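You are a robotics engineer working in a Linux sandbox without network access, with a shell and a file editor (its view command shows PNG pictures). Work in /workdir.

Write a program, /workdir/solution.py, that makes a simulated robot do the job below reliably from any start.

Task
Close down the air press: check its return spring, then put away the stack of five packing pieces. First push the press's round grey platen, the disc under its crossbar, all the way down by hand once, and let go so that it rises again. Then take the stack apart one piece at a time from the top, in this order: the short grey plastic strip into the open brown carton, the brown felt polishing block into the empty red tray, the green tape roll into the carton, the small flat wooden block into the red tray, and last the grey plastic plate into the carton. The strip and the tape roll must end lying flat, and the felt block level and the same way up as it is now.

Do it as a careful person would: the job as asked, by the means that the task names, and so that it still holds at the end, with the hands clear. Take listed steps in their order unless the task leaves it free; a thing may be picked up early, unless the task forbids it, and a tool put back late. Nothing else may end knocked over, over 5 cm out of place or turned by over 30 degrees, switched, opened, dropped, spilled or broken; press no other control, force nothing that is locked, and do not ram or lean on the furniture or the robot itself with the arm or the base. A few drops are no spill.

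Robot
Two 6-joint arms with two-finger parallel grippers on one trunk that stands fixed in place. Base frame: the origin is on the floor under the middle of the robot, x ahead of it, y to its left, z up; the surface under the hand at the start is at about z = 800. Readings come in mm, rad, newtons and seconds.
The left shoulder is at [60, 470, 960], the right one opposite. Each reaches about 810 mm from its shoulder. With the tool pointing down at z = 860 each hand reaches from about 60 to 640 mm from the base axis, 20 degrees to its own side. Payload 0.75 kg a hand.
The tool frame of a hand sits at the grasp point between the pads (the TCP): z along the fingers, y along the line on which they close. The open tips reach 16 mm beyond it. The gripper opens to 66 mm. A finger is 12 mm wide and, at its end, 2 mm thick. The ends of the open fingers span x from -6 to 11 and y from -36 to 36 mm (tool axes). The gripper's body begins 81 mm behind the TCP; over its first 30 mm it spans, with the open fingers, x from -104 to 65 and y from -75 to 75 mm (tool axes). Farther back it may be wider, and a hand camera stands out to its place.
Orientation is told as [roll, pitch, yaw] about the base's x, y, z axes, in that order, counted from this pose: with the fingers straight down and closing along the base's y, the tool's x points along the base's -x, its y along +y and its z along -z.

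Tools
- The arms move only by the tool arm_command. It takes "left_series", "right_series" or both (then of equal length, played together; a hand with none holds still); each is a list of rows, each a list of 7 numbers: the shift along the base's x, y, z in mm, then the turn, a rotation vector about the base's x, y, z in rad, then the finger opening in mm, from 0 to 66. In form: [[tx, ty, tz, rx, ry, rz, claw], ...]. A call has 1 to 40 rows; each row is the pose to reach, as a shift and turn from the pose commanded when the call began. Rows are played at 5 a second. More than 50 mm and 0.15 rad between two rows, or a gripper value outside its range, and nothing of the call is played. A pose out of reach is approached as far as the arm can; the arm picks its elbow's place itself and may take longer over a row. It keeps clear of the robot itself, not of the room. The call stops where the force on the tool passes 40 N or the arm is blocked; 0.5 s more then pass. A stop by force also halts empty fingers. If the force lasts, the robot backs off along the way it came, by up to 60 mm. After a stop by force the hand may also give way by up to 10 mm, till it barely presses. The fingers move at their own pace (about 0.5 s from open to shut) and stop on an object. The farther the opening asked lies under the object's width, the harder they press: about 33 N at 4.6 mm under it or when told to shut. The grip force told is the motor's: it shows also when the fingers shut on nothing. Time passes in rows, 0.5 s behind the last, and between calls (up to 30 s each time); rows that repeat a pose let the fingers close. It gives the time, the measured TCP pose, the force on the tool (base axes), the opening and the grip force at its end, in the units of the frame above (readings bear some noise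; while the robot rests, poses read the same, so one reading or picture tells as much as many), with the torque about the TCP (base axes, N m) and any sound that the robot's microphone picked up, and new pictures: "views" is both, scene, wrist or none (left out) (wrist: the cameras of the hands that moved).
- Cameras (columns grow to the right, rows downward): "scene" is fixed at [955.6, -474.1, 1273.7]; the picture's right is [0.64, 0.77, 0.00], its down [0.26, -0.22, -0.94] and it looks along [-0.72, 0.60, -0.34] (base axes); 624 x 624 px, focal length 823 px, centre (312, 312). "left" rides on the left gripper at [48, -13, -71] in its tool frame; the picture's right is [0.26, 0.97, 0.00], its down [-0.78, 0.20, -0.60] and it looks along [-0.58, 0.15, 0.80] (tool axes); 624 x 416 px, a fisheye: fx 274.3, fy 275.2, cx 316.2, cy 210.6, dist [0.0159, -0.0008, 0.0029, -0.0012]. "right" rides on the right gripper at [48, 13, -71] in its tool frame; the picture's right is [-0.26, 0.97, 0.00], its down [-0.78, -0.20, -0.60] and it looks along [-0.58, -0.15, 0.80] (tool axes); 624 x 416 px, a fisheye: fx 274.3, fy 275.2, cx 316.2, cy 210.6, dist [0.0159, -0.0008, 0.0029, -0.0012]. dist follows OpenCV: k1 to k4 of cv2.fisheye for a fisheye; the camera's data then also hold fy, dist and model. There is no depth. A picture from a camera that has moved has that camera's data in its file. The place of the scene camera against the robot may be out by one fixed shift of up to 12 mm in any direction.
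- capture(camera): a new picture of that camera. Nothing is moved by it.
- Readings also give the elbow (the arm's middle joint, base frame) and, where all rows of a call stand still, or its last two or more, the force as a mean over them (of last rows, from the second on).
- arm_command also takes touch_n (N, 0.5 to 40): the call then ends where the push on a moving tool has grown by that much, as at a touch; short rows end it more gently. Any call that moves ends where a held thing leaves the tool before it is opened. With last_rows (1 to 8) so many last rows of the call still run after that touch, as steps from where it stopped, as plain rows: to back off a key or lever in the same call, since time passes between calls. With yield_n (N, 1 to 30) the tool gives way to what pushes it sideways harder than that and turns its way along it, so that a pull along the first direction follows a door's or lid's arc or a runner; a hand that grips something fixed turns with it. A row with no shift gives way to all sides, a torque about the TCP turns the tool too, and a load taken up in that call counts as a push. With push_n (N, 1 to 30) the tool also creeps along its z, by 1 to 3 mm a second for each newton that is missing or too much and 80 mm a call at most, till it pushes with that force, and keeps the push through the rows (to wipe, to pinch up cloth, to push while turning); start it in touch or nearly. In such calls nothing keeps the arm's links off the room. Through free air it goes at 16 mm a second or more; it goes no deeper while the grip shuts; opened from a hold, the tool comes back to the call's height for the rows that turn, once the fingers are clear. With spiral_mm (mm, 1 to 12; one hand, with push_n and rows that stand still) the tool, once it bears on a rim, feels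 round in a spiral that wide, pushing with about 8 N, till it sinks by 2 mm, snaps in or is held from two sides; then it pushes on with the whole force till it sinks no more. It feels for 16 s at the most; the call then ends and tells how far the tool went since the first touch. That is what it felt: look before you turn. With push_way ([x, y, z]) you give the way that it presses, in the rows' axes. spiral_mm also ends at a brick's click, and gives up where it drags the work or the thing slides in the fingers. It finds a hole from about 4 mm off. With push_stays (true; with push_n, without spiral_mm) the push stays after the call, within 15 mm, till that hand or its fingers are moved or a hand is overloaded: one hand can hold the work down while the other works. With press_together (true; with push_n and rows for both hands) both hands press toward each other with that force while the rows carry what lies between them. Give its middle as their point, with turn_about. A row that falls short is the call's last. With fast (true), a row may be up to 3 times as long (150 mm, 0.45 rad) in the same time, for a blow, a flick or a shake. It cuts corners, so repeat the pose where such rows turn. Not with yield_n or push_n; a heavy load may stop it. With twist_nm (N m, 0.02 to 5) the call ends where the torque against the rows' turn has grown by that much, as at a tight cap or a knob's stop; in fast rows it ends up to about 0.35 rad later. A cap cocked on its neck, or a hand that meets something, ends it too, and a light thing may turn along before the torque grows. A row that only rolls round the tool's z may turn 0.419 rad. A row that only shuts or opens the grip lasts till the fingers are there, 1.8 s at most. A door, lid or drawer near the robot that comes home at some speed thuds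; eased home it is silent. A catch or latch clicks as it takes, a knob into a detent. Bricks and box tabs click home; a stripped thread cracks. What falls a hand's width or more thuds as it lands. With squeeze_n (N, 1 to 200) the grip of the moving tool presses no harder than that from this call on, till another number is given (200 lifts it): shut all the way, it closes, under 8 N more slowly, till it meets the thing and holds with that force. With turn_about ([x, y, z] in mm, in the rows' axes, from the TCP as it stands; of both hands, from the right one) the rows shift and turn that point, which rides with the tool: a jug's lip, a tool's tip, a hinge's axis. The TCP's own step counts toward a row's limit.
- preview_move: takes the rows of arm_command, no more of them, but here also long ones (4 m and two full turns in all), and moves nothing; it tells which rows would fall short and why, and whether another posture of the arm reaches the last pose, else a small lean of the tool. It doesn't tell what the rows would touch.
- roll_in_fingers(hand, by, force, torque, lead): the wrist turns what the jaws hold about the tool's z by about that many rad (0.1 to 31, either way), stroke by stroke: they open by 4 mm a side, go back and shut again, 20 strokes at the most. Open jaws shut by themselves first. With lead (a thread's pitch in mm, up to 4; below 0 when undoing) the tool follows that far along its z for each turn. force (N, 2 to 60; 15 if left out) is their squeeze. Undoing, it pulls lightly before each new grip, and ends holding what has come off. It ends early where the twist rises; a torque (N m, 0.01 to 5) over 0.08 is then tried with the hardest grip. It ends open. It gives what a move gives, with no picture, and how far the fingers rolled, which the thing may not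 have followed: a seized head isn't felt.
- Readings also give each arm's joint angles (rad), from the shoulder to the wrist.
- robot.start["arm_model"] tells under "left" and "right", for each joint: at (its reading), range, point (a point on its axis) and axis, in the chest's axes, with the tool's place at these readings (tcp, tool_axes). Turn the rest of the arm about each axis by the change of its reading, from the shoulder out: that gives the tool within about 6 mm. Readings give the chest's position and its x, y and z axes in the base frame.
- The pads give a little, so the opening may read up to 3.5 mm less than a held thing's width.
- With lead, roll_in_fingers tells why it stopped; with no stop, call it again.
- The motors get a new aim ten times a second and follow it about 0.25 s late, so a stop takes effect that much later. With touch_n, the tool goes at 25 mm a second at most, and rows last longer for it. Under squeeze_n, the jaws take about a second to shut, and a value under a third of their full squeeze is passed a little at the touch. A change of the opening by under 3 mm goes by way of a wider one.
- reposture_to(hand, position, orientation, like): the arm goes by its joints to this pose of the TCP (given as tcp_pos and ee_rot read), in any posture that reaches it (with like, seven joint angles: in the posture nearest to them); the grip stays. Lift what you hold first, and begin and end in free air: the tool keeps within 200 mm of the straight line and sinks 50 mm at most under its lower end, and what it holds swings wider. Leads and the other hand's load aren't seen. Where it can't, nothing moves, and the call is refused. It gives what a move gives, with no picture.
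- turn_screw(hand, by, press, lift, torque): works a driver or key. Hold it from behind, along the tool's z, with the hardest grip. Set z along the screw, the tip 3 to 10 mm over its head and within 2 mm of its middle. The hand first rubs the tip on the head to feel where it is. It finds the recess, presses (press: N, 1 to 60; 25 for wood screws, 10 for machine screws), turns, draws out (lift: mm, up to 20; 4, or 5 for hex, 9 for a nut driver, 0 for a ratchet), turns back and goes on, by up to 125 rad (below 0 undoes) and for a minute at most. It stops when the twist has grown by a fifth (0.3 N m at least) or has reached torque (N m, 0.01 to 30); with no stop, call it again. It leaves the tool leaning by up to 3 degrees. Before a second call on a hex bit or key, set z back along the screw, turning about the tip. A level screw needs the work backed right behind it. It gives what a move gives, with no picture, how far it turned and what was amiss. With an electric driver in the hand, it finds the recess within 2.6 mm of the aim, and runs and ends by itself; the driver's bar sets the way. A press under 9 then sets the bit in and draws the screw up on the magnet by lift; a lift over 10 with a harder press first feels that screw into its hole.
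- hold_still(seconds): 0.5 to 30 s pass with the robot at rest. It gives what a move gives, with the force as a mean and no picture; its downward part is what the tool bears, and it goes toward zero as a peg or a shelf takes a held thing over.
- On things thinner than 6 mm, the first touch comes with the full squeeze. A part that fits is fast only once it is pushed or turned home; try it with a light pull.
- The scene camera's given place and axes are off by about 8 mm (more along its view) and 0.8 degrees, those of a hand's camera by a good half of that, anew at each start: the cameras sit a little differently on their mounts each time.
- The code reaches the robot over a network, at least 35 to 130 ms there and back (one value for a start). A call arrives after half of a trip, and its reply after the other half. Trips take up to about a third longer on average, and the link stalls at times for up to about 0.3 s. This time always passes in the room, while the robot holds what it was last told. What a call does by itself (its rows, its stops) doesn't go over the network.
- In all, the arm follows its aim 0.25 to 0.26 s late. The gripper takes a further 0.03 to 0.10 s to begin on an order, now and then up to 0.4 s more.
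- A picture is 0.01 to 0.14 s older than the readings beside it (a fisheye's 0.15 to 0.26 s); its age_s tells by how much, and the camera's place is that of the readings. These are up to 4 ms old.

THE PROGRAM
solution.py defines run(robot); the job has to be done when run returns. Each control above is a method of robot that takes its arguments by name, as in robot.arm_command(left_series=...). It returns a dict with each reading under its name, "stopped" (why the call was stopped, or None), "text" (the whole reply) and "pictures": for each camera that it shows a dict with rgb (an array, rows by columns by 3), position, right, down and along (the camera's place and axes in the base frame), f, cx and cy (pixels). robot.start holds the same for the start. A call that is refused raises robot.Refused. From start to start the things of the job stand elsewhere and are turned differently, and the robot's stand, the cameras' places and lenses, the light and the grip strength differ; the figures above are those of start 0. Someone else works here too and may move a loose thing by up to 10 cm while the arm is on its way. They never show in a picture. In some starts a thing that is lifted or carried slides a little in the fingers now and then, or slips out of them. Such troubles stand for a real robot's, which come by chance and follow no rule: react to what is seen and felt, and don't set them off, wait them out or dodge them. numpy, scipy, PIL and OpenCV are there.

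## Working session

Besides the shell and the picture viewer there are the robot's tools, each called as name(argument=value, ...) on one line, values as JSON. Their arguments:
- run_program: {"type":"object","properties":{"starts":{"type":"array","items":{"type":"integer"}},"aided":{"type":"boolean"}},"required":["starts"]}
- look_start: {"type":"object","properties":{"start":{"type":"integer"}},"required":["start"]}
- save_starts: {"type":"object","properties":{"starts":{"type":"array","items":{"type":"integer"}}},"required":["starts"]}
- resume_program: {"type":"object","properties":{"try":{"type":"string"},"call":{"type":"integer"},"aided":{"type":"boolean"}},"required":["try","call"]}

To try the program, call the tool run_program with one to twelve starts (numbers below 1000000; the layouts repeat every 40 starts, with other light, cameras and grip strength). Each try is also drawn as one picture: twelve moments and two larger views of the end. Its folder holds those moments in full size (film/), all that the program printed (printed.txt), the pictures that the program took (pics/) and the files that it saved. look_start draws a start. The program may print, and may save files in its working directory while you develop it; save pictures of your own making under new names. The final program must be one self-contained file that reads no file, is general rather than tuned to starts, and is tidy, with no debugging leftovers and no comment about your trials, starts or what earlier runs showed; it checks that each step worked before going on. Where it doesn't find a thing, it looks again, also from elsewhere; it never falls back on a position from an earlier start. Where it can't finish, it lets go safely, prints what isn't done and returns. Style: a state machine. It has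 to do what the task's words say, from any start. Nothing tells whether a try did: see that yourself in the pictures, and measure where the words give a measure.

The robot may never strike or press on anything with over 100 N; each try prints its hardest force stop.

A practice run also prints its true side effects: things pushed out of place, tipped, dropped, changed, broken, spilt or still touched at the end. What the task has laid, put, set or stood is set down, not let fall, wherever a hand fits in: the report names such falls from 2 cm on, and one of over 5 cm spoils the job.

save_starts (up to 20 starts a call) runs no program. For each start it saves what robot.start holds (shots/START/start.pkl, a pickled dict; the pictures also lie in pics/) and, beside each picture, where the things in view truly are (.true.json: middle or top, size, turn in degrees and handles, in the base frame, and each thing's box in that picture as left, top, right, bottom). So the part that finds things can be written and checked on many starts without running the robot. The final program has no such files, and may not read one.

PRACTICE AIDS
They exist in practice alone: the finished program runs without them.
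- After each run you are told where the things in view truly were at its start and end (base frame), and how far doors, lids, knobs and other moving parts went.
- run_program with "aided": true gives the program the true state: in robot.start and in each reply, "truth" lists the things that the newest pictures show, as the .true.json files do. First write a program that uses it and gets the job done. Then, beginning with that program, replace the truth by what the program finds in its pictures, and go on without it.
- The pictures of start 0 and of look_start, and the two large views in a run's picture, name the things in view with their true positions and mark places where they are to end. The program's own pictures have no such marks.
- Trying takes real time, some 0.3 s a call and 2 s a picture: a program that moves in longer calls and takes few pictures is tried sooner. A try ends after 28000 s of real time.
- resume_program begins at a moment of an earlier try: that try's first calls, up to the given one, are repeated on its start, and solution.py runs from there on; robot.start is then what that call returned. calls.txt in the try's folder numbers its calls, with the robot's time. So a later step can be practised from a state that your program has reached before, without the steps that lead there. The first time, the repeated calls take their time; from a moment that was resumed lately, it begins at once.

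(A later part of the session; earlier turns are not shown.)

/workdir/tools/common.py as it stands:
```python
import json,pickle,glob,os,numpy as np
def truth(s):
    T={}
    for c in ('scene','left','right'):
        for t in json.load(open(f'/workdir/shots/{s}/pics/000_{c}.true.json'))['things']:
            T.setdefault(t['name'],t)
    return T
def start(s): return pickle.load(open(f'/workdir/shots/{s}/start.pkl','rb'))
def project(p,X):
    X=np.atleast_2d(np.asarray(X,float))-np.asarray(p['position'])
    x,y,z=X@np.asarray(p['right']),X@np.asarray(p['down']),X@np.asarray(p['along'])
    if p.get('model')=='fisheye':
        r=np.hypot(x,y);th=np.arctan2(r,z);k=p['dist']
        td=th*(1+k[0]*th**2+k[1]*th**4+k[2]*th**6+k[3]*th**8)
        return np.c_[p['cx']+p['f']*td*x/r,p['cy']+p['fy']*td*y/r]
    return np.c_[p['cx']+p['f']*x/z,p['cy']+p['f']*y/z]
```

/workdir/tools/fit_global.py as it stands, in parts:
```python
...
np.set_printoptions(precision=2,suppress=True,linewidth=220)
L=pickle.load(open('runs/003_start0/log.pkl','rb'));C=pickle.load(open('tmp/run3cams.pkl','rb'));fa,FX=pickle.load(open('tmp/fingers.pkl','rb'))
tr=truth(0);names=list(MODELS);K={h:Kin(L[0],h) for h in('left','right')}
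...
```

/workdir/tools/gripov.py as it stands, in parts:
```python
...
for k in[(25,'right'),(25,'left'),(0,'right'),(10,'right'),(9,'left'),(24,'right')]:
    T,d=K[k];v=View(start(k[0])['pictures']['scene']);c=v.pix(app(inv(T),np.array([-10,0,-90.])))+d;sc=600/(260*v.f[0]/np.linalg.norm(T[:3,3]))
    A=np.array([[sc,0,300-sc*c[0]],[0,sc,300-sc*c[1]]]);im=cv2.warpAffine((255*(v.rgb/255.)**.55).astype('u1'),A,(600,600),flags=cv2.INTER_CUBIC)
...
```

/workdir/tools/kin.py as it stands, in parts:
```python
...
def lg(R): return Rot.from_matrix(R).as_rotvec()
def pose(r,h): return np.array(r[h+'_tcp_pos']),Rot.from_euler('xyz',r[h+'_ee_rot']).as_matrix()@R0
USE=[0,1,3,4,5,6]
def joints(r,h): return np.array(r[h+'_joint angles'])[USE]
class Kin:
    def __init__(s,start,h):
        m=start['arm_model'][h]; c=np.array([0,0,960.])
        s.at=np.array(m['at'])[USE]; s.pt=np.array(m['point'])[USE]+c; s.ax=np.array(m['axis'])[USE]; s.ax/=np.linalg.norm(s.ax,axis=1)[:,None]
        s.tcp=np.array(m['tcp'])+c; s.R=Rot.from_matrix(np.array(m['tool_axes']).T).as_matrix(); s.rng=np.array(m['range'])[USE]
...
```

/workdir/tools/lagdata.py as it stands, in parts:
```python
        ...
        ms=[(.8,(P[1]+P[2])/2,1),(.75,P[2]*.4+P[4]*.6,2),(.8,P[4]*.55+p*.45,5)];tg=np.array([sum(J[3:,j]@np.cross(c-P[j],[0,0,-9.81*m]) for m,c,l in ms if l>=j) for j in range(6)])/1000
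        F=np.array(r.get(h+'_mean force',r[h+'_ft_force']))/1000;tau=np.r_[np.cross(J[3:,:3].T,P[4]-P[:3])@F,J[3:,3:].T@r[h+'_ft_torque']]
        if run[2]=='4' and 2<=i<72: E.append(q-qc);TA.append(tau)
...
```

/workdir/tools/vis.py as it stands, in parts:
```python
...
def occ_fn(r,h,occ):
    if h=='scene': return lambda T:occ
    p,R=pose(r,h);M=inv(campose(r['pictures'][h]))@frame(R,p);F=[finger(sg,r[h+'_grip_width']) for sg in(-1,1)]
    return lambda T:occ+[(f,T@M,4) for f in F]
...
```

```bash
mkdir -p /workdir/src; cd /workdir; cat > src/a_geometry.py <<'EOF'
"""Close down the air press: push its platen down once, then put away the stack.

Lengths are in mm and angles in rad; a pose is a 4 x 4 matrix. One Kalman filter, fed with the
outlines that the hand cameras see, learns where the things are and how far each hand is off its
readings. The state machine at the end of the file (Job) acts on that estimate.
"""
import functools
import itertools

import cv2
import numpy as np
from numpy.linalg import inv, norm
from scipy.spatial import ConvexHull
from scipy.spatial.transform import Rotation

BENCH = 800.0       # height of the work surface
WIDE_OPEN = 66.0    # largest finger opening
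TIP = np.array([4.3, 0.0, 16.3])    # middle of the fingertips, tool frame
X, Y, Z = np.eye(3)
RANDOM = np.random.default_rng(0)


# ------------------------------------------------------------------ rigid motions

def frame(position=(0, 0, 0), rotation=np.eye(3)):
    """Pose, or array of poses, from positions and rotation matrices."""
    position = np.asarray(position, float)
    pose = np.zeros(np.broadcast_shapes(position.shape[:-1], rotation.shape[:-2]) + (4, 4))
    pose[..., :3, :3], pose[..., :3, 3], pose[..., 3, 3] = rotation, position, 1
    return pose


def turn(vector):
    """Rotation matrices of rotation vectors."""
    vector = np.array(vector, float)
    return Rotation.from_rotvec(vector.reshape(-1, 3)).as_matrix().reshape(vector.shape + (3,))


def about(axis, angle):
    return turn(np.multiply.outer(angle, axis))


def place(pose, points):
    """Points of a pose's own frame in the outer frame."""
    if np.ndim(points) == 1:
        return pose[..., :3, :3] @ points + pose[..., :3, 3]
    return points @ pose[..., :3, :3].swapaxes(-1, -2) + pose[..., None, :3, 3]


def shifted(pose, shift):
    return frame(pose[..., :3, 3] + shift, pose[..., :3, :3])


def nudged(pose, twist):
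    """The pose shifted by twist[:3] and turned about its own origin by twist[3:]."""
    return frame(pose[..., :3, 3] + twist[..., :3], turn(twist[..., 3:]) @ pose[..., :3, :3])


def twist_between(start, end):
    change = end[..., :3, :3] @ start[..., :3, :3].swapaxes(-1, -2)
    vector = Rotation.from_matrix(change.reshape(-1, 3, 3)).as_rotvec().reshape(change.shape[:-1])
    return np.concatenate([end[..., :3, 3] - start[..., :3, 3], vector], -1)


def unit(vector):
    return vector / (norm(vector, axis=-1, keepdims=True) + 1e-12)


def ramp(value, zero_at, one_at):
    return np.clip((value - zero_at) / (one_at - zero_at), 0, 1)


def grid(*axes):
    """Every combination of the given values, as one array per axis."""
    return [values.ravel() for values in np.meshgrid(*axes, indexing="ij")]


def circle(count):
    return np.arange(count) * 2 * np.pi / count


def evolve(guesses, score, mutate, scales, keep, brood):
    """Random search that breeds from the best guesses at shrinking scales; gives the winner."""
    for scale in scales:
        best = guesses[np.argsort(-score(guesses, scale))[:keep]]
        guesses = np.concatenate([best, mutate(np.repeat(best, brood, 0), scale)])
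    return guesses[np.argmax(score(guesses, scales[-1]))]


# ------------------------------------------------------------------ shapes

class Solid:
    """A convex body: its face planes and points spread along its edges."""

    def __init__(self, corners, colour=None, step=4.0, creased=False):
        self.corners, self.colour = np.array(corners, float), colour
        hull = ConvexHull(self.corners)
        self.planes = np.unique(hull.equations.round(6), axis=0)
        samples = []
        for face, neighbours in enumerate(hull.neighbors):
            for corner, other in enumerate(neighbours):
                first, second = hull.equations[[face, other], :3]
                if other < face or first @ second > 0.9999:
                    continue
                start, end = self.corners[np.delete(hull.simplices[face], corner)]
                count = max(1, round(norm(end - start) / step))
                span = unit(np.cross(first, second)) * norm(end - start) / count
                samples += [(start + (end - start) * (i + 0.5) / count, span, first, second)
                            for i in range(count)]
        self.points, self.spans, self.first, self.second = np.array(samples).swapaxes(0, 1)
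        self.creases = creased & ((self.first * self.second).sum(1) < 0.5)

    def distance(self, points):
        """A lower bound of the distance of points from the body, negative inside."""
        return functools.reduce(np.maximum, (points @ plane[:3] + plane[3] for plane in self.planes))

    def entry(self, eye, rays):
        """After how many times its length each ray from the eye enters the body (inf: never)."""
        slope = rays @ self.planes[:, :3].T
        crossing = -(eye @ self.planes[:, :3].T + self.planes[:, 3]) / np.where(slope == 0, 1e-12, slope)
        enter = np.where(slope < 0, crossing, 0).max(-1)
        return np.where(enter < np.where(slope >= 0, crossing, np.inf).min(-1), enter, np.inf)


def cuboid(xs, ys, zs):
    return np.array(list(itertools.product(xs, ys, zs)), float)


def slab(length, width, *heights):
    return cuboid((-length / 2, length / 2), (-width / 2, width / 2), heights)


def drum(diameter, *heights, sides=36):
    angle, height = grid(circle(sides), heights)
    return np.c_[diameter / 2 * np.cos(angle), diameter / 2 * np.sin(angle), height]


def finger(side, opening, back):
    """Corners of a finger from its tip to the tool's z = back; it tapers evenly."""
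    length = TIP[2] - back
    root = cuboid((-0.8 - 0.353 * length, 9.4 + 0.201 * length), (0.088 * length, 0.455 * length), [back])
    corners = np.vstack([cuboid((-0.8, 9.4), (0, 0.4), [TIP[2]]), root])
    return (corners + Y * opening / 2) * (1, side, 1)


@functools.cache
def hand_solids(opening):
    """The two fingers, their carriages, the rail, the motor, the two cameras and the wrist."""
    parts = [finger(side, opening, -57) for side in (-1, 1)]
    parts += [(cuboid((-21, 17), (4, 28), (-80, -57)) + Y * opening / 2) * (1, side, 1) for side in (-1, 1)]
    parts += [cuboid((-25, 15), (-75, 75), (-100, -73)), cuboid((-36, 15), (-20, 20), (-165, -100)),
              cuboid((38, 65), (-26, 26), (-90, -66)), cuboid((-111, -36), (-22, 22), (-135, -95)),
              cuboid((-30, 30), (-30, 30), (-220, -140))]
    return [Solid(corners, step=100) for corners in parts]


class Thing:
    """Something to be found: the solids that show in pictures, and those that are in the way."""

    def __init__(self, name, looks, body=None, masks=()):
        self.name, self.looks, self.body = name, looks, looks if body is None else body
        self.masks = masks      # solids of its own that can hide its outline
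        self.colour = looks[0].colour
        self.corners = np.vstack([solid.corners for solid in looks])
        self.size = np.ptp(self.corners, axis=0)
        self.pose = None        # in the base frame, or in the tool frame of the holder
        self.holder = None
        self.slots = None       # its place in the filter's state

    def top(self):
        return place(self.pose, self.corners)[:, 2].max()


def make_block(name, length, width, height, colour):
    return Thing(name, [Solid(slab(length, width, -height / 2, height / 2), colour)])


def make_felt_block():
    sole = Solid(slab(60, 40, -16, -10), "pale")
    back = Solid(np.vstack([slab(59, 39, -10, 12.5), slab(57, 37, 15), slab(52, 32, 16)]), "brown")
    return Thing("felt block", [back, sole], [Solid(slab(60, 40, -16, 16), "brown")], [sole])


def make_tape_roll():
    return Thing("tape roll", [Solid(drum(62, -9.5, 9.5), "green")],
                 [Solid(drum(62.5, -9.5, 9.5, sides=18), "green")])


def make_container(name, length, width, height, colour):
    half, wall = height / 2, 2.5
    shell = np.vstack([slab(length - 1.8, width - 1.8, -half), slab(length - 0.5, width - 0.5, half)])
    walls = [slab(wall, width, -half, half) + side * X * (length - wall) / 2 for side in (-1, 1)]
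    walls += [slab(length, wall, -half, half) + side * Y * (width - wall) / 2 for side in (-1, 1)]
    floor = Solid(slab(length, width, -half, wall - half), colour, step=200)
    return Thing(name, [Solid(shell, colour, 6)], [Solid(corners, colour, 6) for corners in walls] + [floor])


def make_fingertips(opening):
    tips = Thing("fingertips", [Solid(finger(side, opening, -20), "dark", 2) for side in (-1, 1)], [],
                 [Solid(slab(44, 24, -22, -19) + side * Y * (opening / 2 + 10)) for side in (-1, 1)])
    tips.pose = frame()
    return tips


def make_press():
    """The press, about the point of the bench under its ram; its x points away from the operator."""
    bar = Solid(slab(227, 19, 152, 170.5) @ about(Z, 0.681).T, None, 6)
    posts = [Solid(slab(28, 28, low, 152) + side * np.array([81, 65, 0]), None, 10)
             for side, low in ((-1, 0), (1, 60))]
    cylinder = Solid(drum(23, 170, 280, sides=16), None, 6)
    pipe = Solid(drum(9.3, 5, 130, sides=12) + (-110.8, 16.4, 0), None, 8)
    return Thing("press", [bar, cylinder, pipe] + posts, [], [bar])
EOF
cat > src/b_arm.py <<'EOF'


# ------------------------------------------------------------------ arms

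class Blocked(Exception):
    """A move was stopped before its end."""


class Arm:
    """One arm: its kinematics, its learnt errors and moves that make up for joint friction."""

    JOINTS = [0, 1, 3, 4, 5, 6]     # the readings that belong to real joints
    SAG = np.array([0, 18, 8, 0, 0, 0]) * 1e-3          # mean lag of a joint behind its aim
    STICTION = np.array([3, 22, 11, 4, 5, 2]) * 1e-3    # added lag against the way it moves
    OFFSET, PLAY, BASE, HAND, MOUNT = (slice(i, i + 6) for i in range(0, 30, 6))
    ERROR_SIGMA = np.array([0.02, 0.02, 0.02, 0.04, 0.04, 0.04,
                            0.0012, 0.0015, 0.0015, 0.003, 0.003, 0.003,
                            6, 6, 6, 0.007, 0.007, 0.007,
                            1, 1, 1, 0.008, 0.008, 0.008,
                            4, 4, 4, 0.009, 0.009, 0.009])

    def __init__(self, robot, name):
        self.robot, self.name = robot, name
        model = robot.start["arm_model"][name]
        points = np.array(model["point"])[self.JOINTS]
        self.limits = np.array(model["range"])[self.JOINTS]
        self.shoulder = points[1] + robot.start["chest position"]
        self.side = np.sign(self.shoulder[1])
        self.signs = np.where([1, 0, 0, 1, 0, 1], np.sign(model["axis"][0][2]), 1)
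        self.upper, self.fore = norm(points[2] - points[1]), norm(points[4] - points[2])
        self.hand = norm(model["tcp"] - points[4])
        self.crook = np.arccos(unit(points[4] - points[2]) @ unit(points[2] - points[1]))
        self.crook = model["at"][3] - self.crook    # elbow reading at which the arm is straight
        self.errors, self.slots = np.zeros(30), None
        self.read(robot.start)
        self.aim, self.claw = self.joints - self.SAG, WIDE_OPEN
        picture = robot.start["pictures"][name]
        axes = Rotation.from_matrix(np.c_[picture["right"], picture["down"], picture["along"]])
        self.mount = inv(self.forward(self.joints)) @ frame(picture["position"], axes.as_matrix())
        self.lens = Lens(picture)
        self.last_look, self.looks = self.joints, 0

    def read(self, reply):
        self.joints = np.array(reply[self.name + "_joint angles"])[self.JOINTS]
        self.opening = reply[self.name + "_grip_width"]
        self.force = np.array(reply.get(self.name + "_mean force", reply[self.name + "_ft_force"]))

    def forward(self, joints):
        """Tool pose of an ideal arm at these joint angles."""
        waist, shoulder, elbow, swivel, pitch, roll = np.moveaxis(joints * self.signs, -1, 0)
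        upper = about(Z, waist) @ about(Y, shoulder + self.crook)
        fore = about(Z, waist) @ about(Y, shoulder + elbow)
        tool = fore @ about(Z, swivel) @ about(Y, pitch) @ about(Z, roll)
        return frame(self.shoulder + (self.upper * upper + self.fore * fore + self.hand * tool) @ Z, tool)

    def base(self, errors):
        return nudged(frame(self.shoulder), errors[..., self.BASE]) @ frame(-self.shoulder)

    def tool(self, joints=None, errors=None):
        """Where the tool truly is at these readings, as far as the arm's errors are known."""
        joints = self.joints if joints is None else joints
        errors = self.errors if errors is None else errors
        ideal = self.forward(joints + errors[..., self.OFFSET] + errors[..., self.PLAY])
        return self.base(errors) @ ideal @ nudged(frame(), errors[..., self.HAND])

    def solve(self, pose):
        """Readings that bring the tool to a pose, and the reach to spare there (below 0: none)."""
        ideal = inv(self.base(self.errors)) @ pose @ inv(nudged(frame(), self.errors[self.HAND]))
        x, y, z = np.moveaxis(place(ideal, -self.hand * Z) - self.shoulder, -1, 0)
        spare = self.upper + self.fore - 3 - np.sqrt(x * x + y * y + z * z)
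        stretch = self.upper + self.fore - 3 - np.clip(spare, 0, 500)
        bend = np.arccos((stretch ** 2 - self.upper ** 2 - self.fore ** 2) / (2 * self.upper * self.fore))
        lean = np.arctan2(np.hypot(x, y), z) - np.arctan2(np.sin(bend), self.upper / self.fore + np.cos(bend))
        waist = np.arctan2(y, x)
        wrist = (about(Z, waist) @ about(Y, lean + bend)).swapaxes(-1, -2) @ ideal[..., :3, :3]
        joints = np.stack([waist, lean - self.crook, bend + self.crook,
                           np.arctan2(wrist[..., 1, 2], wrist[..., 0, 2]),
                           np.arccos(np.clip(wrist[..., 2, 2], -1, 1)),
                           np.arctan2(wrist[..., 2, 1], -wrist[..., 2, 0])], -1)
        joints = joints * self.signs - self.errors[self.OFFSET] - self.errors[self.PLAY]
        room = np.minimum(joints - self.limits[:, 0], self.limits[:, 1] - joints).min(-1)
        room = np.minimum(room, joints[..., 4] - 0.2)
        return joints, np.minimum(spare, 300 * (room - 0.04))

    def play(self, aims, claw=None, rest=1, **options):
        """Send joint aims as rows of arm_command."""
        claw = self.claw if claw is None else float(np.clip(claw, 0, WIDE_OPEN))
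        steps = [self.aim]
        for aim in aims:
            gap = twist_between(self.forward(steps[-1]), self.forward(aim))
            count = int(max(norm(gap[:3]) / 45, norm(gap[3:]) / 0.14)) + 1
            steps += list(np.linspace(steps[-1], aim, count + 1)[1:])
        claws = list(np.linspace(self.claw, claw, len(steps))[1:]) + [claw] * rest
        steps = steps[1:] + steps[-1:] * rest
        for first in range(0, len(steps), 40):
            part = slice(first, first + 40)
            rows = np.c_[twist_between(self.forward(self.aim), self.forward(np.array(steps[part]))), claws[part]]
            reply = self.robot.arm_command(**{self.name + "_series": rows.tolist()}, **options)
            self.read(reply)
            self.aim, self.claw = steps[part][-1], claws[part][-1]
            if reply["stopped"]:
                self.aim = self.joints - self.SAG
                raise Blocked(reply["stopped"])

    def follow(self, path):
        """Move the joints along a path of readings, each aim led by the lag to be expected."""
        lag = np.clip(self.joints - self.aim, self.SAG - self.STICTION, self.SAG + self.STICTION)
        self.aim, start = self.joints - lag, self.joints
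        aims, anchor = [], self.joints
        for joints in path:
            moving = abs(joints - anchor) > 0.0015
            lag = np.where(moving, self.SAG - np.sign(joints - anchor) * self.STICTION, lag)
            anchor = np.where(moving, joints, anchor)
            if not aims:
                aims.append(0.3 * self.aim + 0.7 * (start - lag))
            aims.append(joints - lag)
        self.play(aims)
        self.aim = self.aim + 0.6 * (abs(self.joints - start) > 0.003) * (self.joints - lag - self.aim)

    def path_to(self, pose, step):
        """Readings that take the tool along a straight line while the wrist joints turn evenly."""
        start, end = self.tool(), self.solve(pose)[0]
        count = int(max(norm(pose[:3, 3] - start[:3, 3]), 250 * abs(end - self.joints).max()) / step) + 1
        share = np.linspace(0, 1, count + 1)[1:, None]
        share = (share + 0.5 - 0.5 * np.cos(np.pi * share)) / 2
        turning = self.tool(self.joints + share * (end - self.joints))
        path = self.solve(frame(start[:3, 3] + share * (pose - start)[:3, 3], turning[:, :3, :3]))[0]
        path = np.unwrap(np.vstack([self.joints, path]), axis=0)[1:]
        return np.clip(path, self.limits[:, 0] + 0.03, self.limits[:, 1] - 0.03)

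    def move(self, pose, step=25.0, within=None):
        """Go to a pose at about `step` mm a row; with `within`, correct till it is that near."""
        self.follow(self.path_to(pose, step))
        for _ in range(5 if within else 0):
            if norm(place(self.tool(), TIP) - place(pose, TIP)) < within:
                break
            self.follow(self.path_to(pose, step))

    def grip(self, opening, rows=1, **options):
        self.play([self.aim] * rows, opening, rest=2, **options)

    def photograph(self):
        reply = self.robot.capture(camera=self.name)
        self.read(reply)
        return View(self, reply["pictures"][self.name]["rgb"])
EOF
cat > src/c_vision.py <<'EOF'


# ------------------------------------------------------------------ pictures

class Lens:
    """A hand camera's fisheye model."""

    def __init__(self, picture):
        self.focal = np.array([picture["f"], picture["fy"]])
        self.centre = np.array([picture["cx"], picture["cy"]])
        self.warp = np.r_[np.array(picture["dist"])[::-1], 1]
        self.cast = None    # the camera's colour cast, once it has been measured
        rows, columns = picture["rgb"].shape[:2]
        self.cells = np.stack(np.meshgrid(np.arange(0.5, columns, 2), np.arange(0.5, rows, 2)), -1)
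        offset = (self.cells - self.centre) / self.focal
        angles = np.linspace(0, 1.5, 300)
        angle = np.interp(norm(offset, axis=-1), angles * np.polyval(self.warp, angles ** 2), angles)
        self.rays = np.dstack([unit(offset) * np.sin(angle)[..., None], np.cos(angle)])
        self.blind = angle > 1.08
        self.blind[[0, -1]] = True

    def pixels(self, points):
        radius = np.hypot(points[..., 0], points[..., 1]) + 1e-9
        angle = np.minimum(np.arctan2(radius, points[..., 2]), 1.6)
        scale = angle * np.polyval(self.warp, angle ** 2) / radius
        return self.centre + self.focal * points[..., :2] * scale[..., None]

    def depth(self, solids, pose):
        """Half-size picture of the distance to solids whose pose in the camera's frame is given."""
        depth = np.full(self.blind.shape, 1e4, np.float32)
        for solid in solids:
            towards = unit(place(pose, solid.corners))
            axis = unit(towards.mean(0))
            spread = (towards @ axis).min()
            near = self.rays @ axis >= (spread if spread > 0 else -1)
            entry = solid.entry(inv(pose)[:3, 3], self.rays[near] @ pose[:3, :3])
            depth[near] = np.minimum(depth[near], entry)
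        return depth


def lookup(image, pixels):
    column, row = np.moveaxis(np.rint(pixels).astype(int), -1, 0)
    return image[row.clip(0, image.shape[0] - 1), column.clip(0, image.shape[1] - 1)]


class View:
    """One picture of a hand camera, sorted into colours, with the readings that go with it."""

    def __init__(self, arm, rgb):
        self.arm, self.lens, self.joints, self.opening = arm, arm.lens, arm.joints, arm.opening
        image = cv2.GaussianBlur(rgb.astype(np.float32), (0, 0), 0.7)
        chroma = np.log(image[..., ::2] + 8) - np.log(image[..., 1:2] + 8)
        if self.lens.cast is None:
            lit, cast = chroma[(image.min(2) > 70) & (image.max(2) < 235)], np.zeros(2, np.float32)
            for radius in (0.2, 0.12, 0.08, 0.05):
                cast = np.vstack([cast, lit[norm(lit - cast, axis=1) < radius]]).mean(0)
            self.lens.cast = cast
        warm, cold = np.moveaxis(chroma - self.lens.cast, -1, 0)
        hue, saturation, light = np.degrees(np.arctan2(cold, warm)), np.hypot(warm, cold), image.mean(2)
        self.colours = {
            "red": ramp(abs(hue + 3), 28, 18) * ramp(saturation, 0.15, 0.33),
            "brown": ramp(abs(hue + 54), 26, 16) * ramp(saturation, 0.1, 0.25),
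            "green": ramp(abs(hue + 140), 40, 25) * ramp(saturation, 0.15, 0.35),
            "blue": ramp(abs(hue - 105), 35, 22) * ramp(saturation, 0.2, 0.4),
            "grey": ramp(saturation, 0.3, 0.2) * ramp(light, 150, 125) * ramp(cold + 0.6 * warm, 0.01, 0.06),
            "pale": ramp(saturation, 0.35, 0.25) * ramp(light, 50, 80),
            "dark": ramp(image.max(2), 80, 50)}
        image[..., ::2] /= np.exp(self.lens.cast)
        self.shades = np.dstack([image.mean(2), 2 * (image[..., ::2] - image[..., 1:2])])
        self.cover = {}     # for each thing: depth of all else, and where that has the thing's colour

    def outline(self, thing, solid, poses):
        """The solid's visible outline for each of the poses (camera frame).

        Gives, per outline point: the pose's index, the point on the solid, its pixel, the outward
        direction in the picture and the length in pixels that it stands for.
        """
        eyes = -np.einsum("hji,hj->hi", poses[:, :3, :3], poses[:, :3, 3])
        first, second = (eyes @ side.T > (side * solid.points).sum(1) for side in (solid.first, solid.second))
        which, sample = np.nonzero((first != second) | (first & solid.creases))
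        points, rotations = solid.points[sample], poses[which, :3, :3]
        seen = np.einsum("nij,nj->ni", rotations, points) + poses[which, :3, 3]
        pixels = self.lens.pixels(seen)
        along = self.lens.pixels(seen + np.einsum("nij,nj->ni", rotations, solid.spans[sample])) - pixels
        outward = unit(along)[:, ::-1] * (-1, 1) * np.where(first[which, sample], 1, -1)[:, None]
        free = norm(seen, axis=1) < lookup(self.cover[thing][0], pixels / 2 - 0.25)
        for mask in thing.masks:
            if mask is not solid:
                free &= mask.entry(eyes[which], points - eyes[which]) > 0.995
        return which[free], points[free], pixels[free], outward[free], norm(along[free], axis=1)

    def evidence(self, thing, poses, reach=2.5):
        """For each pose: how many pixels of outline the picture bears out, and how many should show."""
        borne, shown = np.zeros((2, len(poses)))
        for solid in thing.looks:
            which, _, pixels, outward, length = self.outline(thing, solid, poses)
            inner, outer = pixels - reach * outward, pixels + reach * outward
            inside, outside = lookup(self.shades, inner), lookup(self.shades, outer)
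            proof = ramp(norm(inside - outside, axis=1) / (20 + inside[:, 0]), 0.06, 0.25)
            if solid.colour:
                colour = self.colours[solid.colour]
                alike = lookup(self.cover[thing][1], outer / 2 - 0.25)
                change = np.maximum(1 - lookup(colour, outer), 0.7 * alike)
                proof = lookup(colour, inner) * change * (0.6 + 0.4 * proof)
            borne += np.bincount(which, proof * length, len(poses))
            shown += np.bincount(which, length, len(poses))
        return borne, shown

    def score(self, thing, poses, reach):
        borne, shown = self.evidence(thing, poses, reach)
        return borne - 0.4 * shown

    def edges(self, thing, pose, reach):
        """Outline points, the edge pixels found within reach of them, their normals and weights."""
        found = []
        offsets = np.arange(-reach - 3, reach + 3.1, 0.5)
        for solid in thing.looks:
            _, points, pixels, outward, length = self.outline(thing, solid, pose[None])
            if not len(points):
                continue
            lines = (pixels[:, None] + offsets[:, None] * outward[:, None]).astype(np.float32)
            shades = cv2.remap(self.shades, lines, None, cv2.INTER_CUBIC, borderMode=cv2.BORDER_REPLICATE)
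            slope = norm(shades[:, 6:-4] - shades[:, 4:-6], axis=2)
            before, here, after = slope[:, :-2], slope[:, 1:-1], slope[:, 2:]
            merit = ((here >= before) & (here > after) & (here > 3.5)) * np.minimum(here, 25)
            merit *= np.exp(-0.5 * (offsets[6:-6] / reach) ** 2)
            if solid.colour:
                colour = cv2.remap(self.colours[solid.colour], lines, None, cv2.INTER_LINEAR)
                merit *= np.maximum(colour[:, 1:-11] - colour[:, 11:-1] - 0.3, 0)
            keep = np.flatnonzero(merit.max(1) > 0)
            peak = keep, merit[keep].argmax(1)
            shift = offsets[6:-6][peak[1]] + (before - after)[peak] / (before - 2 * here + after)[peak] / 4
            found.append((points[keep], pixels[keep] + shift[:, None] * outward[keep], outward[keep],
                          np.minimum(length[keep] / 6, 1)))
        return [np.concatenate(column) for column in zip(*found)]


# ------------------------------------------------------------------ the estimate

FLAT = np.array([1, 1, 0, 0, 0, 0.02])      # how a thing that stays flat can be off, per mm
FREE = np.array([1, 1, 1, 0.03, 0.03, 0.03])
SEATED = 0.15 * FREE                        # how well a thing lies on what is under it


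class World:
    """Kalman filter over the errors of both arms and the poses of all things."""

    GOOD_MATCH = 0.55   # share of its outline that must be borne out for a thing to count as seen
    IN_VIEW = 60        # pixels of outline that must show for a picture to tell anything

    def __init__(self, arms, things):
        self.arms, self.things = arms, things
        sigma = []
        for member in arms + things:
            own = Arm.ERROR_SIGMA if member in arms else FREE
            member.slots = np.arange(len(own)) + len(sigma)
            sigma += list(own)
        self.cov = np.diag(np.square(sigma))

    def known(self):
        return [thing for thing in self.things if thing.pose is not None]

    def put(self, thing, pose, sigma, holder=None):
        """Start a thing's estimate afresh."""
        thing.pose, thing.holder = pose, holder
        self.fade(thing.slots, 0, sigma)

    def fade(self, slots, share, sigma):
        self.cov[slots] *= share
        self.cov[:, slots] *= share
        self.cov[slots, slots] += (1 - share ** 2) * sigma ** 2

    def doubt(self, thing, sigma):
        self.cov[thing.slots, thing.slots] += sigma ** 2

    def to_camera(self, view, held=False, errors=None):
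        """Transform into a view's camera frame from the base frame or, if held, the tool frame."""
        arm = view.arm
        errors = arm.errors if errors is None else errors
        mount = nudged(arm.mount, errors[..., Arm.MOUNT])
        return inv(mount if held else arm.tool(view.joints, errors) @ mount)

    def linearise(self, view, thing, change=0.0):
        """A thing's pose in the camera's frame after a change of the state, and its derivative."""
        count, step = len(self.cov), 1e-5
        changes = change + step * np.eye(count + 1, count, -1)
        pose = thing.pose if thing.slots is None else nudged(thing.pose, changes[:, thing.slots])
        poses = self.to_camera(view, thing.holder, view.arm.errors + changes[:, view.arm.slots]) @ pose
        return poses[0], twist_between(poses[0], poses[1:]).T / step

    def find_cover(self, view, things):
        """Work out for each of the things what else is expected in the picture."""
        fingers = view.lens.depth(hand_solids(round(view.opening))[:2], self.to_camera(view, held=True))
        fingers = cv2.erode(np.where(view.lens.blind, 0, fingers), np.ones((5, 5)))
        depths = {other: view.lens.depth(other.body, self.to_camera(view, other.holder) @ other.pose)
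                  for other in self.known() if other.holder in (None, view.arm)}
        for thing in things:
            nearest, alike = np.full_like(fingers, 1e4), np.zeros_like(fingers)
            for other, depth in depths.items():
                if other is not thing:
                    alike[depth < nearest] = other.colour == thing.colour
                    nearest = np.minimum(nearest, depth)
            nearest = 1.03 * cv2.erode(nearest, np.ones((3, 3))) + 1
            own = np.where(view.lens.blind, 0, 1e4) if thing.slots is None else fingers
            view.cover[thing] = np.minimum(nearest, own), alike

    def track(self, view, thing):
        """The pose in the camera's frame that fits best among those that the estimate allows."""
        pose, slope = self.linearise(view, thing)
        spread = np.linalg.cholesky(slope @ self.cov @ slope.T + 1e-10 * np.eye(6))
        guesses = np.vstack([np.zeros(6), 1.3 * RANDOM.normal(size=(1200, 6))])
        blur = view.lens.pixels(nudged(pose, guesses @ spread.T)[:, :3, 3]).std(0).max()

        def score(tries, scale):
            poses = nudged(pose, tries @ spread.T)
            return view.score(thing, poses, np.clip(blur * scale, 2, 7)) - 2 * (tries ** 2).sum(1)

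        scales = [scale for scale in 0.5 * 0.65 ** np.arange(8) if scale > min(0.3, 0.5 / blur)]
        best = evolve(guesses[:int(100 + 50 * blur)], score,
                      lambda tries, scale: tries + scale * RANDOM.normal(size=tries.shape), scales, 12, 16)
        return nudged(pose, spread @ best)

    def verdict(self, view, thing, pose):
        """True if the picture shows the thing at that pose, False if not, None if it can't tell."""
        borne, shown = np.ravel(view.evidence(thing, pose[None]))
        return None if shown < self.IN_VIEW else bool(borne > self.GOOD_MATCH * shown)

    def fit(self, view, poses):
        """The change of the state, and its covariance, that lays the outlines on the edges."""
        prior, change = inv(self.cov), np.zeros(len(self.cov))
        information = prior
        for reach, outliers in ((4, (50, 8, 2)), (3, (1.5, 1)), (2, (0.7, 0.7))):
            edges = {thing: view.edges(thing, pose, reach) for thing, pose in poses.items()}
            poses = dict(poses)
            for outlier in outliers:
                information, pull = prior.copy(), prior @ change
                for thing in filter(edges.get, edges):
                    points, pixels, normals, weights = edges[thing]
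                    poses[thing], slope = self.linearise(view, thing, change)
                    near = nudged(poses[thing], 1e-5 * np.eye(7, 6, -1))
                    miss = ((view.lens.pixels(place(near, points)) - pixels) * normals).sum(-1)
                    rows = (miss[1:] - miss[0]).T / 1e-5
                    weighted = rows.T * weights / (1 + (miss[0] / outlier) ** 2)
                    information += slope.T @ (weighted @ rows) @ slope
                    pull += slope.T @ (weighted @ miss[0])
                change = change - np.linalg.solve(information, pull)
        return change, inv(information)

    def observe(self, view):
        """Take in a picture. Gives the verdict on each known thing."""
        arm = view.arm
        memory = 0.9 * np.exp(-2 * norm(view.joints - arm.last_look))
        self.fade(arm.slots[Arm.PLAY], memory, Arm.ERROR_SIGMA[Arm.PLAY])
        arm.errors[Arm.PLAY] *= memory
        arm.last_look, arm.looks = view.joints, arm.looks + 1
        things = [thing for thing in self.known() if thing.holder in (None, arm)]
        if arm.looks <= 4:
            things.append(make_fingertips(view.opening))
            things[-1].holder = arm
        self.find_cover(view, things)
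        poses = {thing: self.track(view, thing) for thing in things
                 if self.verdict(view, thing, self.to_camera(view, thing.holder) @ thing.pose) is not None}
        verdicts = {thing: self.verdict(view, thing, pose) for thing, pose in poses.items()}
        change, cov = self.fit(view, {thing: poses[thing] for thing in poses if verdicts[thing]})
        self.cov = (cov + cov.T) / 2
        for member in self.arms:
            member.errors = member.errors + change[member.slots]
        for thing in self.known():
            thing.pose = nudged(thing.pose, change[thing.slots])
        return verdicts

    def spots(self, view, thing, heights):
        """Points at the given heights that lie behind random pixels of the thing's colour."""
        odds = cv2.blur(view.colours[thing.colour], (5, 5))[::2, ::2] ** 4
        odds = odds * (view.cover[thing][0] > 120) * (1.02 - view.cover[thing][1])
        camera = inv(self.to_camera(view))
        rays = view.lens.rays.reshape(-1, 3) @ camera[:3, :3].T
        odds = (odds.ravel().astype(float) + 1e-9) * (rays[:, 2] < -0.25)
        rays = rays[RANDOM.choice(len(rays), len(heights), p=odds / odds.sum())]
        return camera[:3, 3] + rays * ((heights - camera[2, 3]) / rays[:, 2])[:, None]

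    def search(self, views, thing, guesses, freedom):
        """The pose near any of the guesses that the pictures together bear out best."""
        def score(poses, scale):
            return sum(view.score(thing, self.to_camera(view, thing.holder) @ poses, np.clip(scale, 2, 7))
                       for view in views)

        def mutate(poses, scale):
            return nudged(poses, scale * freedom * RANDOM.normal(size=(len(poses), 6)))

        return evolve(guesses, score, mutate, (8, 6, 5, 4, 3, 2, 1.5, 1, 0.7), 50, 12)
EOF
cat > tools/dev.py <<'EOF'
import sys,glob,pickle,time,types; sys.path.insert(0,'/workdir/tools')
from common import truth,start
exec(compile(''.join(open(f).read() for f in sorted(glob.glob('/workdir/src/[a-y]_*.py'))),'sol','exec'))
np.set_printoptions(precision=1,suppress=True,linewidth=200)
NAMES={'strip':'short grey plastic strip','felt block':'felt polishing block','tape roll':'insulating tape','wooden block':'wooden packing piece','plate':'grey plastic plate','carton':'coaster carton','tray':'red parts tray','press':'press platen'}
def truepose(t):
    if 'yaw' not in t: return frame(t['centre'][:2]+[800])
    return frame(t['centre'][:2]+[np.mean(t['foot_top_z'])],about(Z,np.radians(t['yaw'])))
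def overlay(world,view,rgb,things=None,k=2,gamma=.8):
    im=cv2.resize((255*(rgb/255.)**gamma).astype('u1'),None,fx=k,fy=k,interpolation=cv2.INTER_CUBIC)
    for t in things or list(view.cover):
        if t.pose is None: continue
        for so in t.looks:
            for u in (view.outline(t,so,(world.to_camera(view,t.holder)@t.pose)[None])[2]+.5)*k-.5: cv2.circle(im,(int(u[0]*16),int(u[1]*16)),14,(0,255,255),-1,cv2.LINE_AA,4)
    return im
def sheet(tiles,cols,path='/workdir/tmp/a.png'):
    tiles=list(tiles)+[tiles[0]*0]*(-len(tiles)%cols)
    cv2.imwrite(path,np.vstack([np.hstack(tiles[i:i+cols]) for i in range(0,len(tiles),cols)])[...,::-1])
EOF
cat > tools/t1.py <<'EOF'
exec(open('/workdir/tools/dev.py').read())
L=pickle.load(open('runs/003_start0/log.pkl','rb'));rob=types.SimpleNamespace(start=L[0]);arms=[Arm(rob,h) for h in('right','left')];A={a.name:a for a in arms}
for a in arms:
    print(a.upper,a.fore,a.hand,a.crook,a.forward(a.joints)[:3,3],L[0][a.name+'_tcp_pos'],(a.solve(a.tool())[0]-a.joints)*1e3)
tray=make_container('tray',150,130,32,'red');carton=make_container('carton',118,118,45,'brown')
pieces=[make_block('strip',86,18,16,'grey'),make_felt_block(),make_tape_roll(),make_block('wooden block',43,50,8,'brown'),make_block('plate',87,51,15,'grey')]
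W=World(arms,[tray,carton]+pieces);tr=truth(0);tiles=[]
for t in W.things: W.put(t,nudged(truepose(tr[NAMES[t.name]]),FLAT*RANDOM.normal(size=6)*2),FLAT*3+SEATED)
for i,r in enumerate(L):
    for h in r['pictures']:
        if h=='scene': continue
        a=A[h];a.read(r);t0=time.time();v=View(a,r['pictures'][h]['rgb']);res=W.observe(v);dt=time.time()-t0
        c=a.lens.cast;a.lens.cast=None;View(a,r['pictures'][h]['rgb']);c2=a.lens.cast;a.lens.cast=c
        print(i,h[0],'%.1fs'%dt,c2*100,' '.join('%s:%s %.2f/%d'%((t.name[:4],str(res[t])[0])+(lambda b,s:(b[0]/(s[0]+1e-9),s[0]))(*v.evidence(t,(W.to_camera(v,t.holder)@t.pose)[None]))) for t in res))
        if i in(0,7,9,30,32): tiles.append(overlay(W,v,r['pictures'][h]['rgb'],k=1.5))
for t in W.things: print(t.name,twist_between(truepose(tr[NAMES[t.name]]),t.pose)*[1,1,1,57,57,57])
for a in arms: print((a.errors/Arm.ERROR_SIGMA).reshape(5,6))
sheet(tiles,2)
EOF
python tools/t1.py; grep -n capture runs/003_start0/calls.txt | head
```

```text
305.83979466380765 299.9957666367978 199.7177508385271 0.1958869290321925 [ 272.9  -97.4 1105.8] [273.2, -97.3, 1105.5] [-0.  0.  0. -0. -0.  0.]
305.8002289076972 300.01671620094766 199.81301258927056 0.1961521404994382 [ 262.2  124.7 1105.5] [262.1, 124.8, 1106.4] [ 0. -0. -0.  0.  0.  0.]
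0 r 1.0s [ 7.1 -6.8] tray:T 1.00/409 cart:T 1.00/206 stri:T 0.75/163 felt:T 0.70/185 plat:T 0.50/134 fing:T 0.73/306
0 l 0.9s [ 4.4 -6.4] tray:T 0.97/295 cart:T 0.98/324 stri:T 0.68/132 felt:T 0.64/191 tape:T 0.78/76 plat:F 0.51/126 fing:T 0.92/277
1 l 0.3s [ 4.5 -7.7] cart:T 0.99/201 felt:T 0.70/69 plat:N 0.35/63 fing:T 0.97/277
2 r 0.3s [ 7.1 -6.9] tray:T 1.00/413 cart:T 1.00/301 stri:T 0.76/189 felt:T 0.78/156 plat:T 0.75/88 fing:T 0.78/232
3 r 0.3s [ 7.2 -6.9] tray:T 1.00/413 cart:T 1.00/301 stri:T 0.76/189 felt:T 0.82/158 plat:T 0.73/85 fing:T 0.85/214
4 r 0.3s [ 7.3 -7. ] tray:T 1.00/412 cart:T 1.00/301 stri:T 0.78/189 felt:T 0.78/158 plat:T 0.67/88 fing:T 0.50/131
5 r 0.2s [ 7.  -6.5] tray:T 1.00/470 cart:T 1.00/362 stri:T 0.70/239 felt:T 0.69/234 tape:T 1.00/60 plat:T 0.74/98
6 r 0.3s [ 6.7 -5.3] tray:T 1.00/373 cart:T 1.00/233 stri:T 0.64/335 felt:T 0.65/327 tape:T 1.00/73 plat:T 0.65/72
7 r 0.2s [ 6.8 -5.5] tray:T 0.88/470 cart:T 1.00/377 stri:T 0.64/381 felt:T 0.79/293 tape:T 1.00/90 plat:T 0.77/117
8 r 0.3s [ 7.7 -6.9] tray:T 0.94/232 cart:T 0.99/174 stri:T 0.68/386 felt:T 0.74/327 tape:T 1.00/89 plat:T 0.73/123
9 r 0.2s [ 7.6 -7.4] cart:T 1.00/387 stri:T 0.66/378 felt:T 0.71/447 tape:T 0.91/88 plat:T 0.73/89
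10 r 0.2s [ 7.7 -7.6] cart:T 1.00/403 stri:T 0.62/447 felt:T 0.67/425 tape:T 0.99/102 plat:T 0.80/108
11 r 0.2s [ 8.2 -9.8] cart:T 1.00/357 stri:T 0.56/437 felt:T 0.71/427 tape:T 1.00/115
12 r 0.1s [  8.4 -10.6] cart:T 1.00/470
13 r 0.3s [ 6.9 -6.8] tray:T 1.00/297 cart:T 1.00/192 stri:T 0.90/312 felt:T 0.55/388 tape:T 0.93/89 plat:T 0.76/110
14 r 0.3s [ 7.6 -9.8] tray:T 1.00/563 cart:T 1.00/232 stri:T 0.89/243 felt:T 0.61/355 tape:T 0.96/136 plat:T 0.63/112
15 r 0.2s [ 7.3 -7.1] tray:T 1.00/595 cart:T 1.00/223 stri:T 0.61/201 felt:T 0.72/265 tape:T 1.00/105 plat:T 0.77/104
16 r 0.2s [ 7.8 -6.8] tray:T 1.00/646 stri:F 0.58/153 felt:T 0.54/134 plat:T 0.76/94
17 r 0.1s [ 7.9 -7.1] tray:T 1.00/465
18 r 0.2s [ 5.  -4.7] tray:T 0.98/515 cart:T 1.00/67 stri:T 0.72/281 felt:T 0.78/242 tape:T 1.00/74 plat:T 0.66/165
19 r 0.2s [ 5.  -5.2] tray:T 0.95/425 stri:T 0.65/289 felt:T 0.73/361 tape:T 0.94/71 plat:T 0.81/98
20 r 0.2s [ 7.1 -6.1] tray:T 1.00/254 cart:T 1.00/208 stri:T 0.87/171 felt:T 0.58/136
21 r 0.1s [ 6.8 -5.7] tray:T 1.00/249 cart:F 0.23/203 stri:F 0.77/170 felt:F 0.46/170
22 r 0.1s [ 6.5 -4.4] tray:T 0.98/177 cart:T 1.00/146
23 r 0.2s [ 6.6 -4.3] tray:T 0.95/175 stri:T 0.88/251 felt:F 0.54/315 tape:T 0.99/73
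24 r 0.1s [ 7.8 -6.2] cart:T 1.00/309 stri:T 0.88/83 felt:F 0.53/109
25 r 0.1s [ 7.6 -4.9] tray:T 0.72/240 cart:T 1.00/215 stri:T 0.79/318
26 r 0.1s [ 7.3 -5.1] 
27 r 0.2s [ 7.2 -7.4] tray:T 1.00/437 cart:T 1.00/315 stri:T 0.73/206 felt:T 0.72/216 plat:T 0.79/66
28 r 0.2s [  7.4 -11.3] tray:T 0.78/258 cart:T 1.00/62 stri:T 0.78/113 felt:T 0.78/140 tape:T 0.96/61 plat:T 0.58/90
29 l 0.3s [ 4.6 -6.7] tray:T 1.00/139 cart:T 1.00/398 stri:T 0.64/213 felt:T 0.81/231 tape:T 0.95/73 plat:T 0.78/97 fing:T 0.97/277
30 l 0.3s [ 5.1 -7.2] cart:T 1.00/544 felt:T 0.65/154 tape:T 1.00/81 plat:T 0.48/69 fing:T 0.90/277
31 l 0.1s [ 3.7 -5.2] cart:T 1.00/636
32 l 0.3s [ 2.3 -4.1] tray:T 0.96/172 cart:T 0.99/370 stri:T 0.84/194 felt:T 0.63/305 tape:T 0.97/127 plat:T 0.45/96
33 l 0.2s [ 2.5 -4. ] tray:T 0.91/328 stri:T 0.77/371 felt:T 0.58/448 tape:T 0.94/91 plat:T 0.70/109
34 l 0.3s [ 2.5 -4.1] tray:T 0.89/292 stri:F 0.55/487 felt:T 0.64/485 tape:T 0.97/173 plat:T 0.75/73
35 l 0.3s [ 2.2 -4.4] tray:T 1.00/215 cart:T 0.98/194 stri:T 0.65/79 felt:T 0.55/248 tape:T 0.96/144 plat:T 0.54/109
36 l 0.3s [ 4.3 -6. ] tray:T 0.68/68 cart:T 1.00/417 stri:T 0.75/301 felt:T 0.78/254 tape:T 0.87/88 plat:T 0.71/129
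37 l 0.1s [ 4.  -5.8] tray:T 0.98/150 cart:T 0.99/349
tray [ 0.2 -0.  -0.   0.4  0.2 -0.2]
carton [-0.1  1.3 -0.1 -0.1  0.1 -0.1]
strip [ 0.6  0.4 -0.2 -0.  -0.2  0.1]
felt block [ 0.8  0.5  0.5  0.  -0.1  0.2]
tape roll [ 0.2  0.6 -0.2  0.  -0.   1.9]
wooden block [-2.  -0.4  0.   0.   0.   0.8]
plate [ 0.2  0.4 -0.  -0.   0.   0.1]
[[ 0.9  0.6 -0.2 -1.3 -1.1  1.3]
 [-0.2  0.1  0.1 -0.5  0.1  0.5]
 [-1.2  0.3  0.3  0.3 -0.6  0.3]
 [-0.5  0.2 -0.2  0.7 -0.7  0.3]
 [ 0.9  1.2  1.1  0.1  0.  -0.1]]
[[ 0.3  0.3 -0.7 -1.   0.4  0.8]
 [ 0.1 -0.1 -0.1 -0.5  0.  -0.2]
 [-0.2 -0.3  0.   0.4  0.3 -0.1]
 [-0.4  0.4 -0.1  0.6 -0.7 -0.2]
 [-0.  -1.  -0.1 -0.8  0.   0.7]]
```

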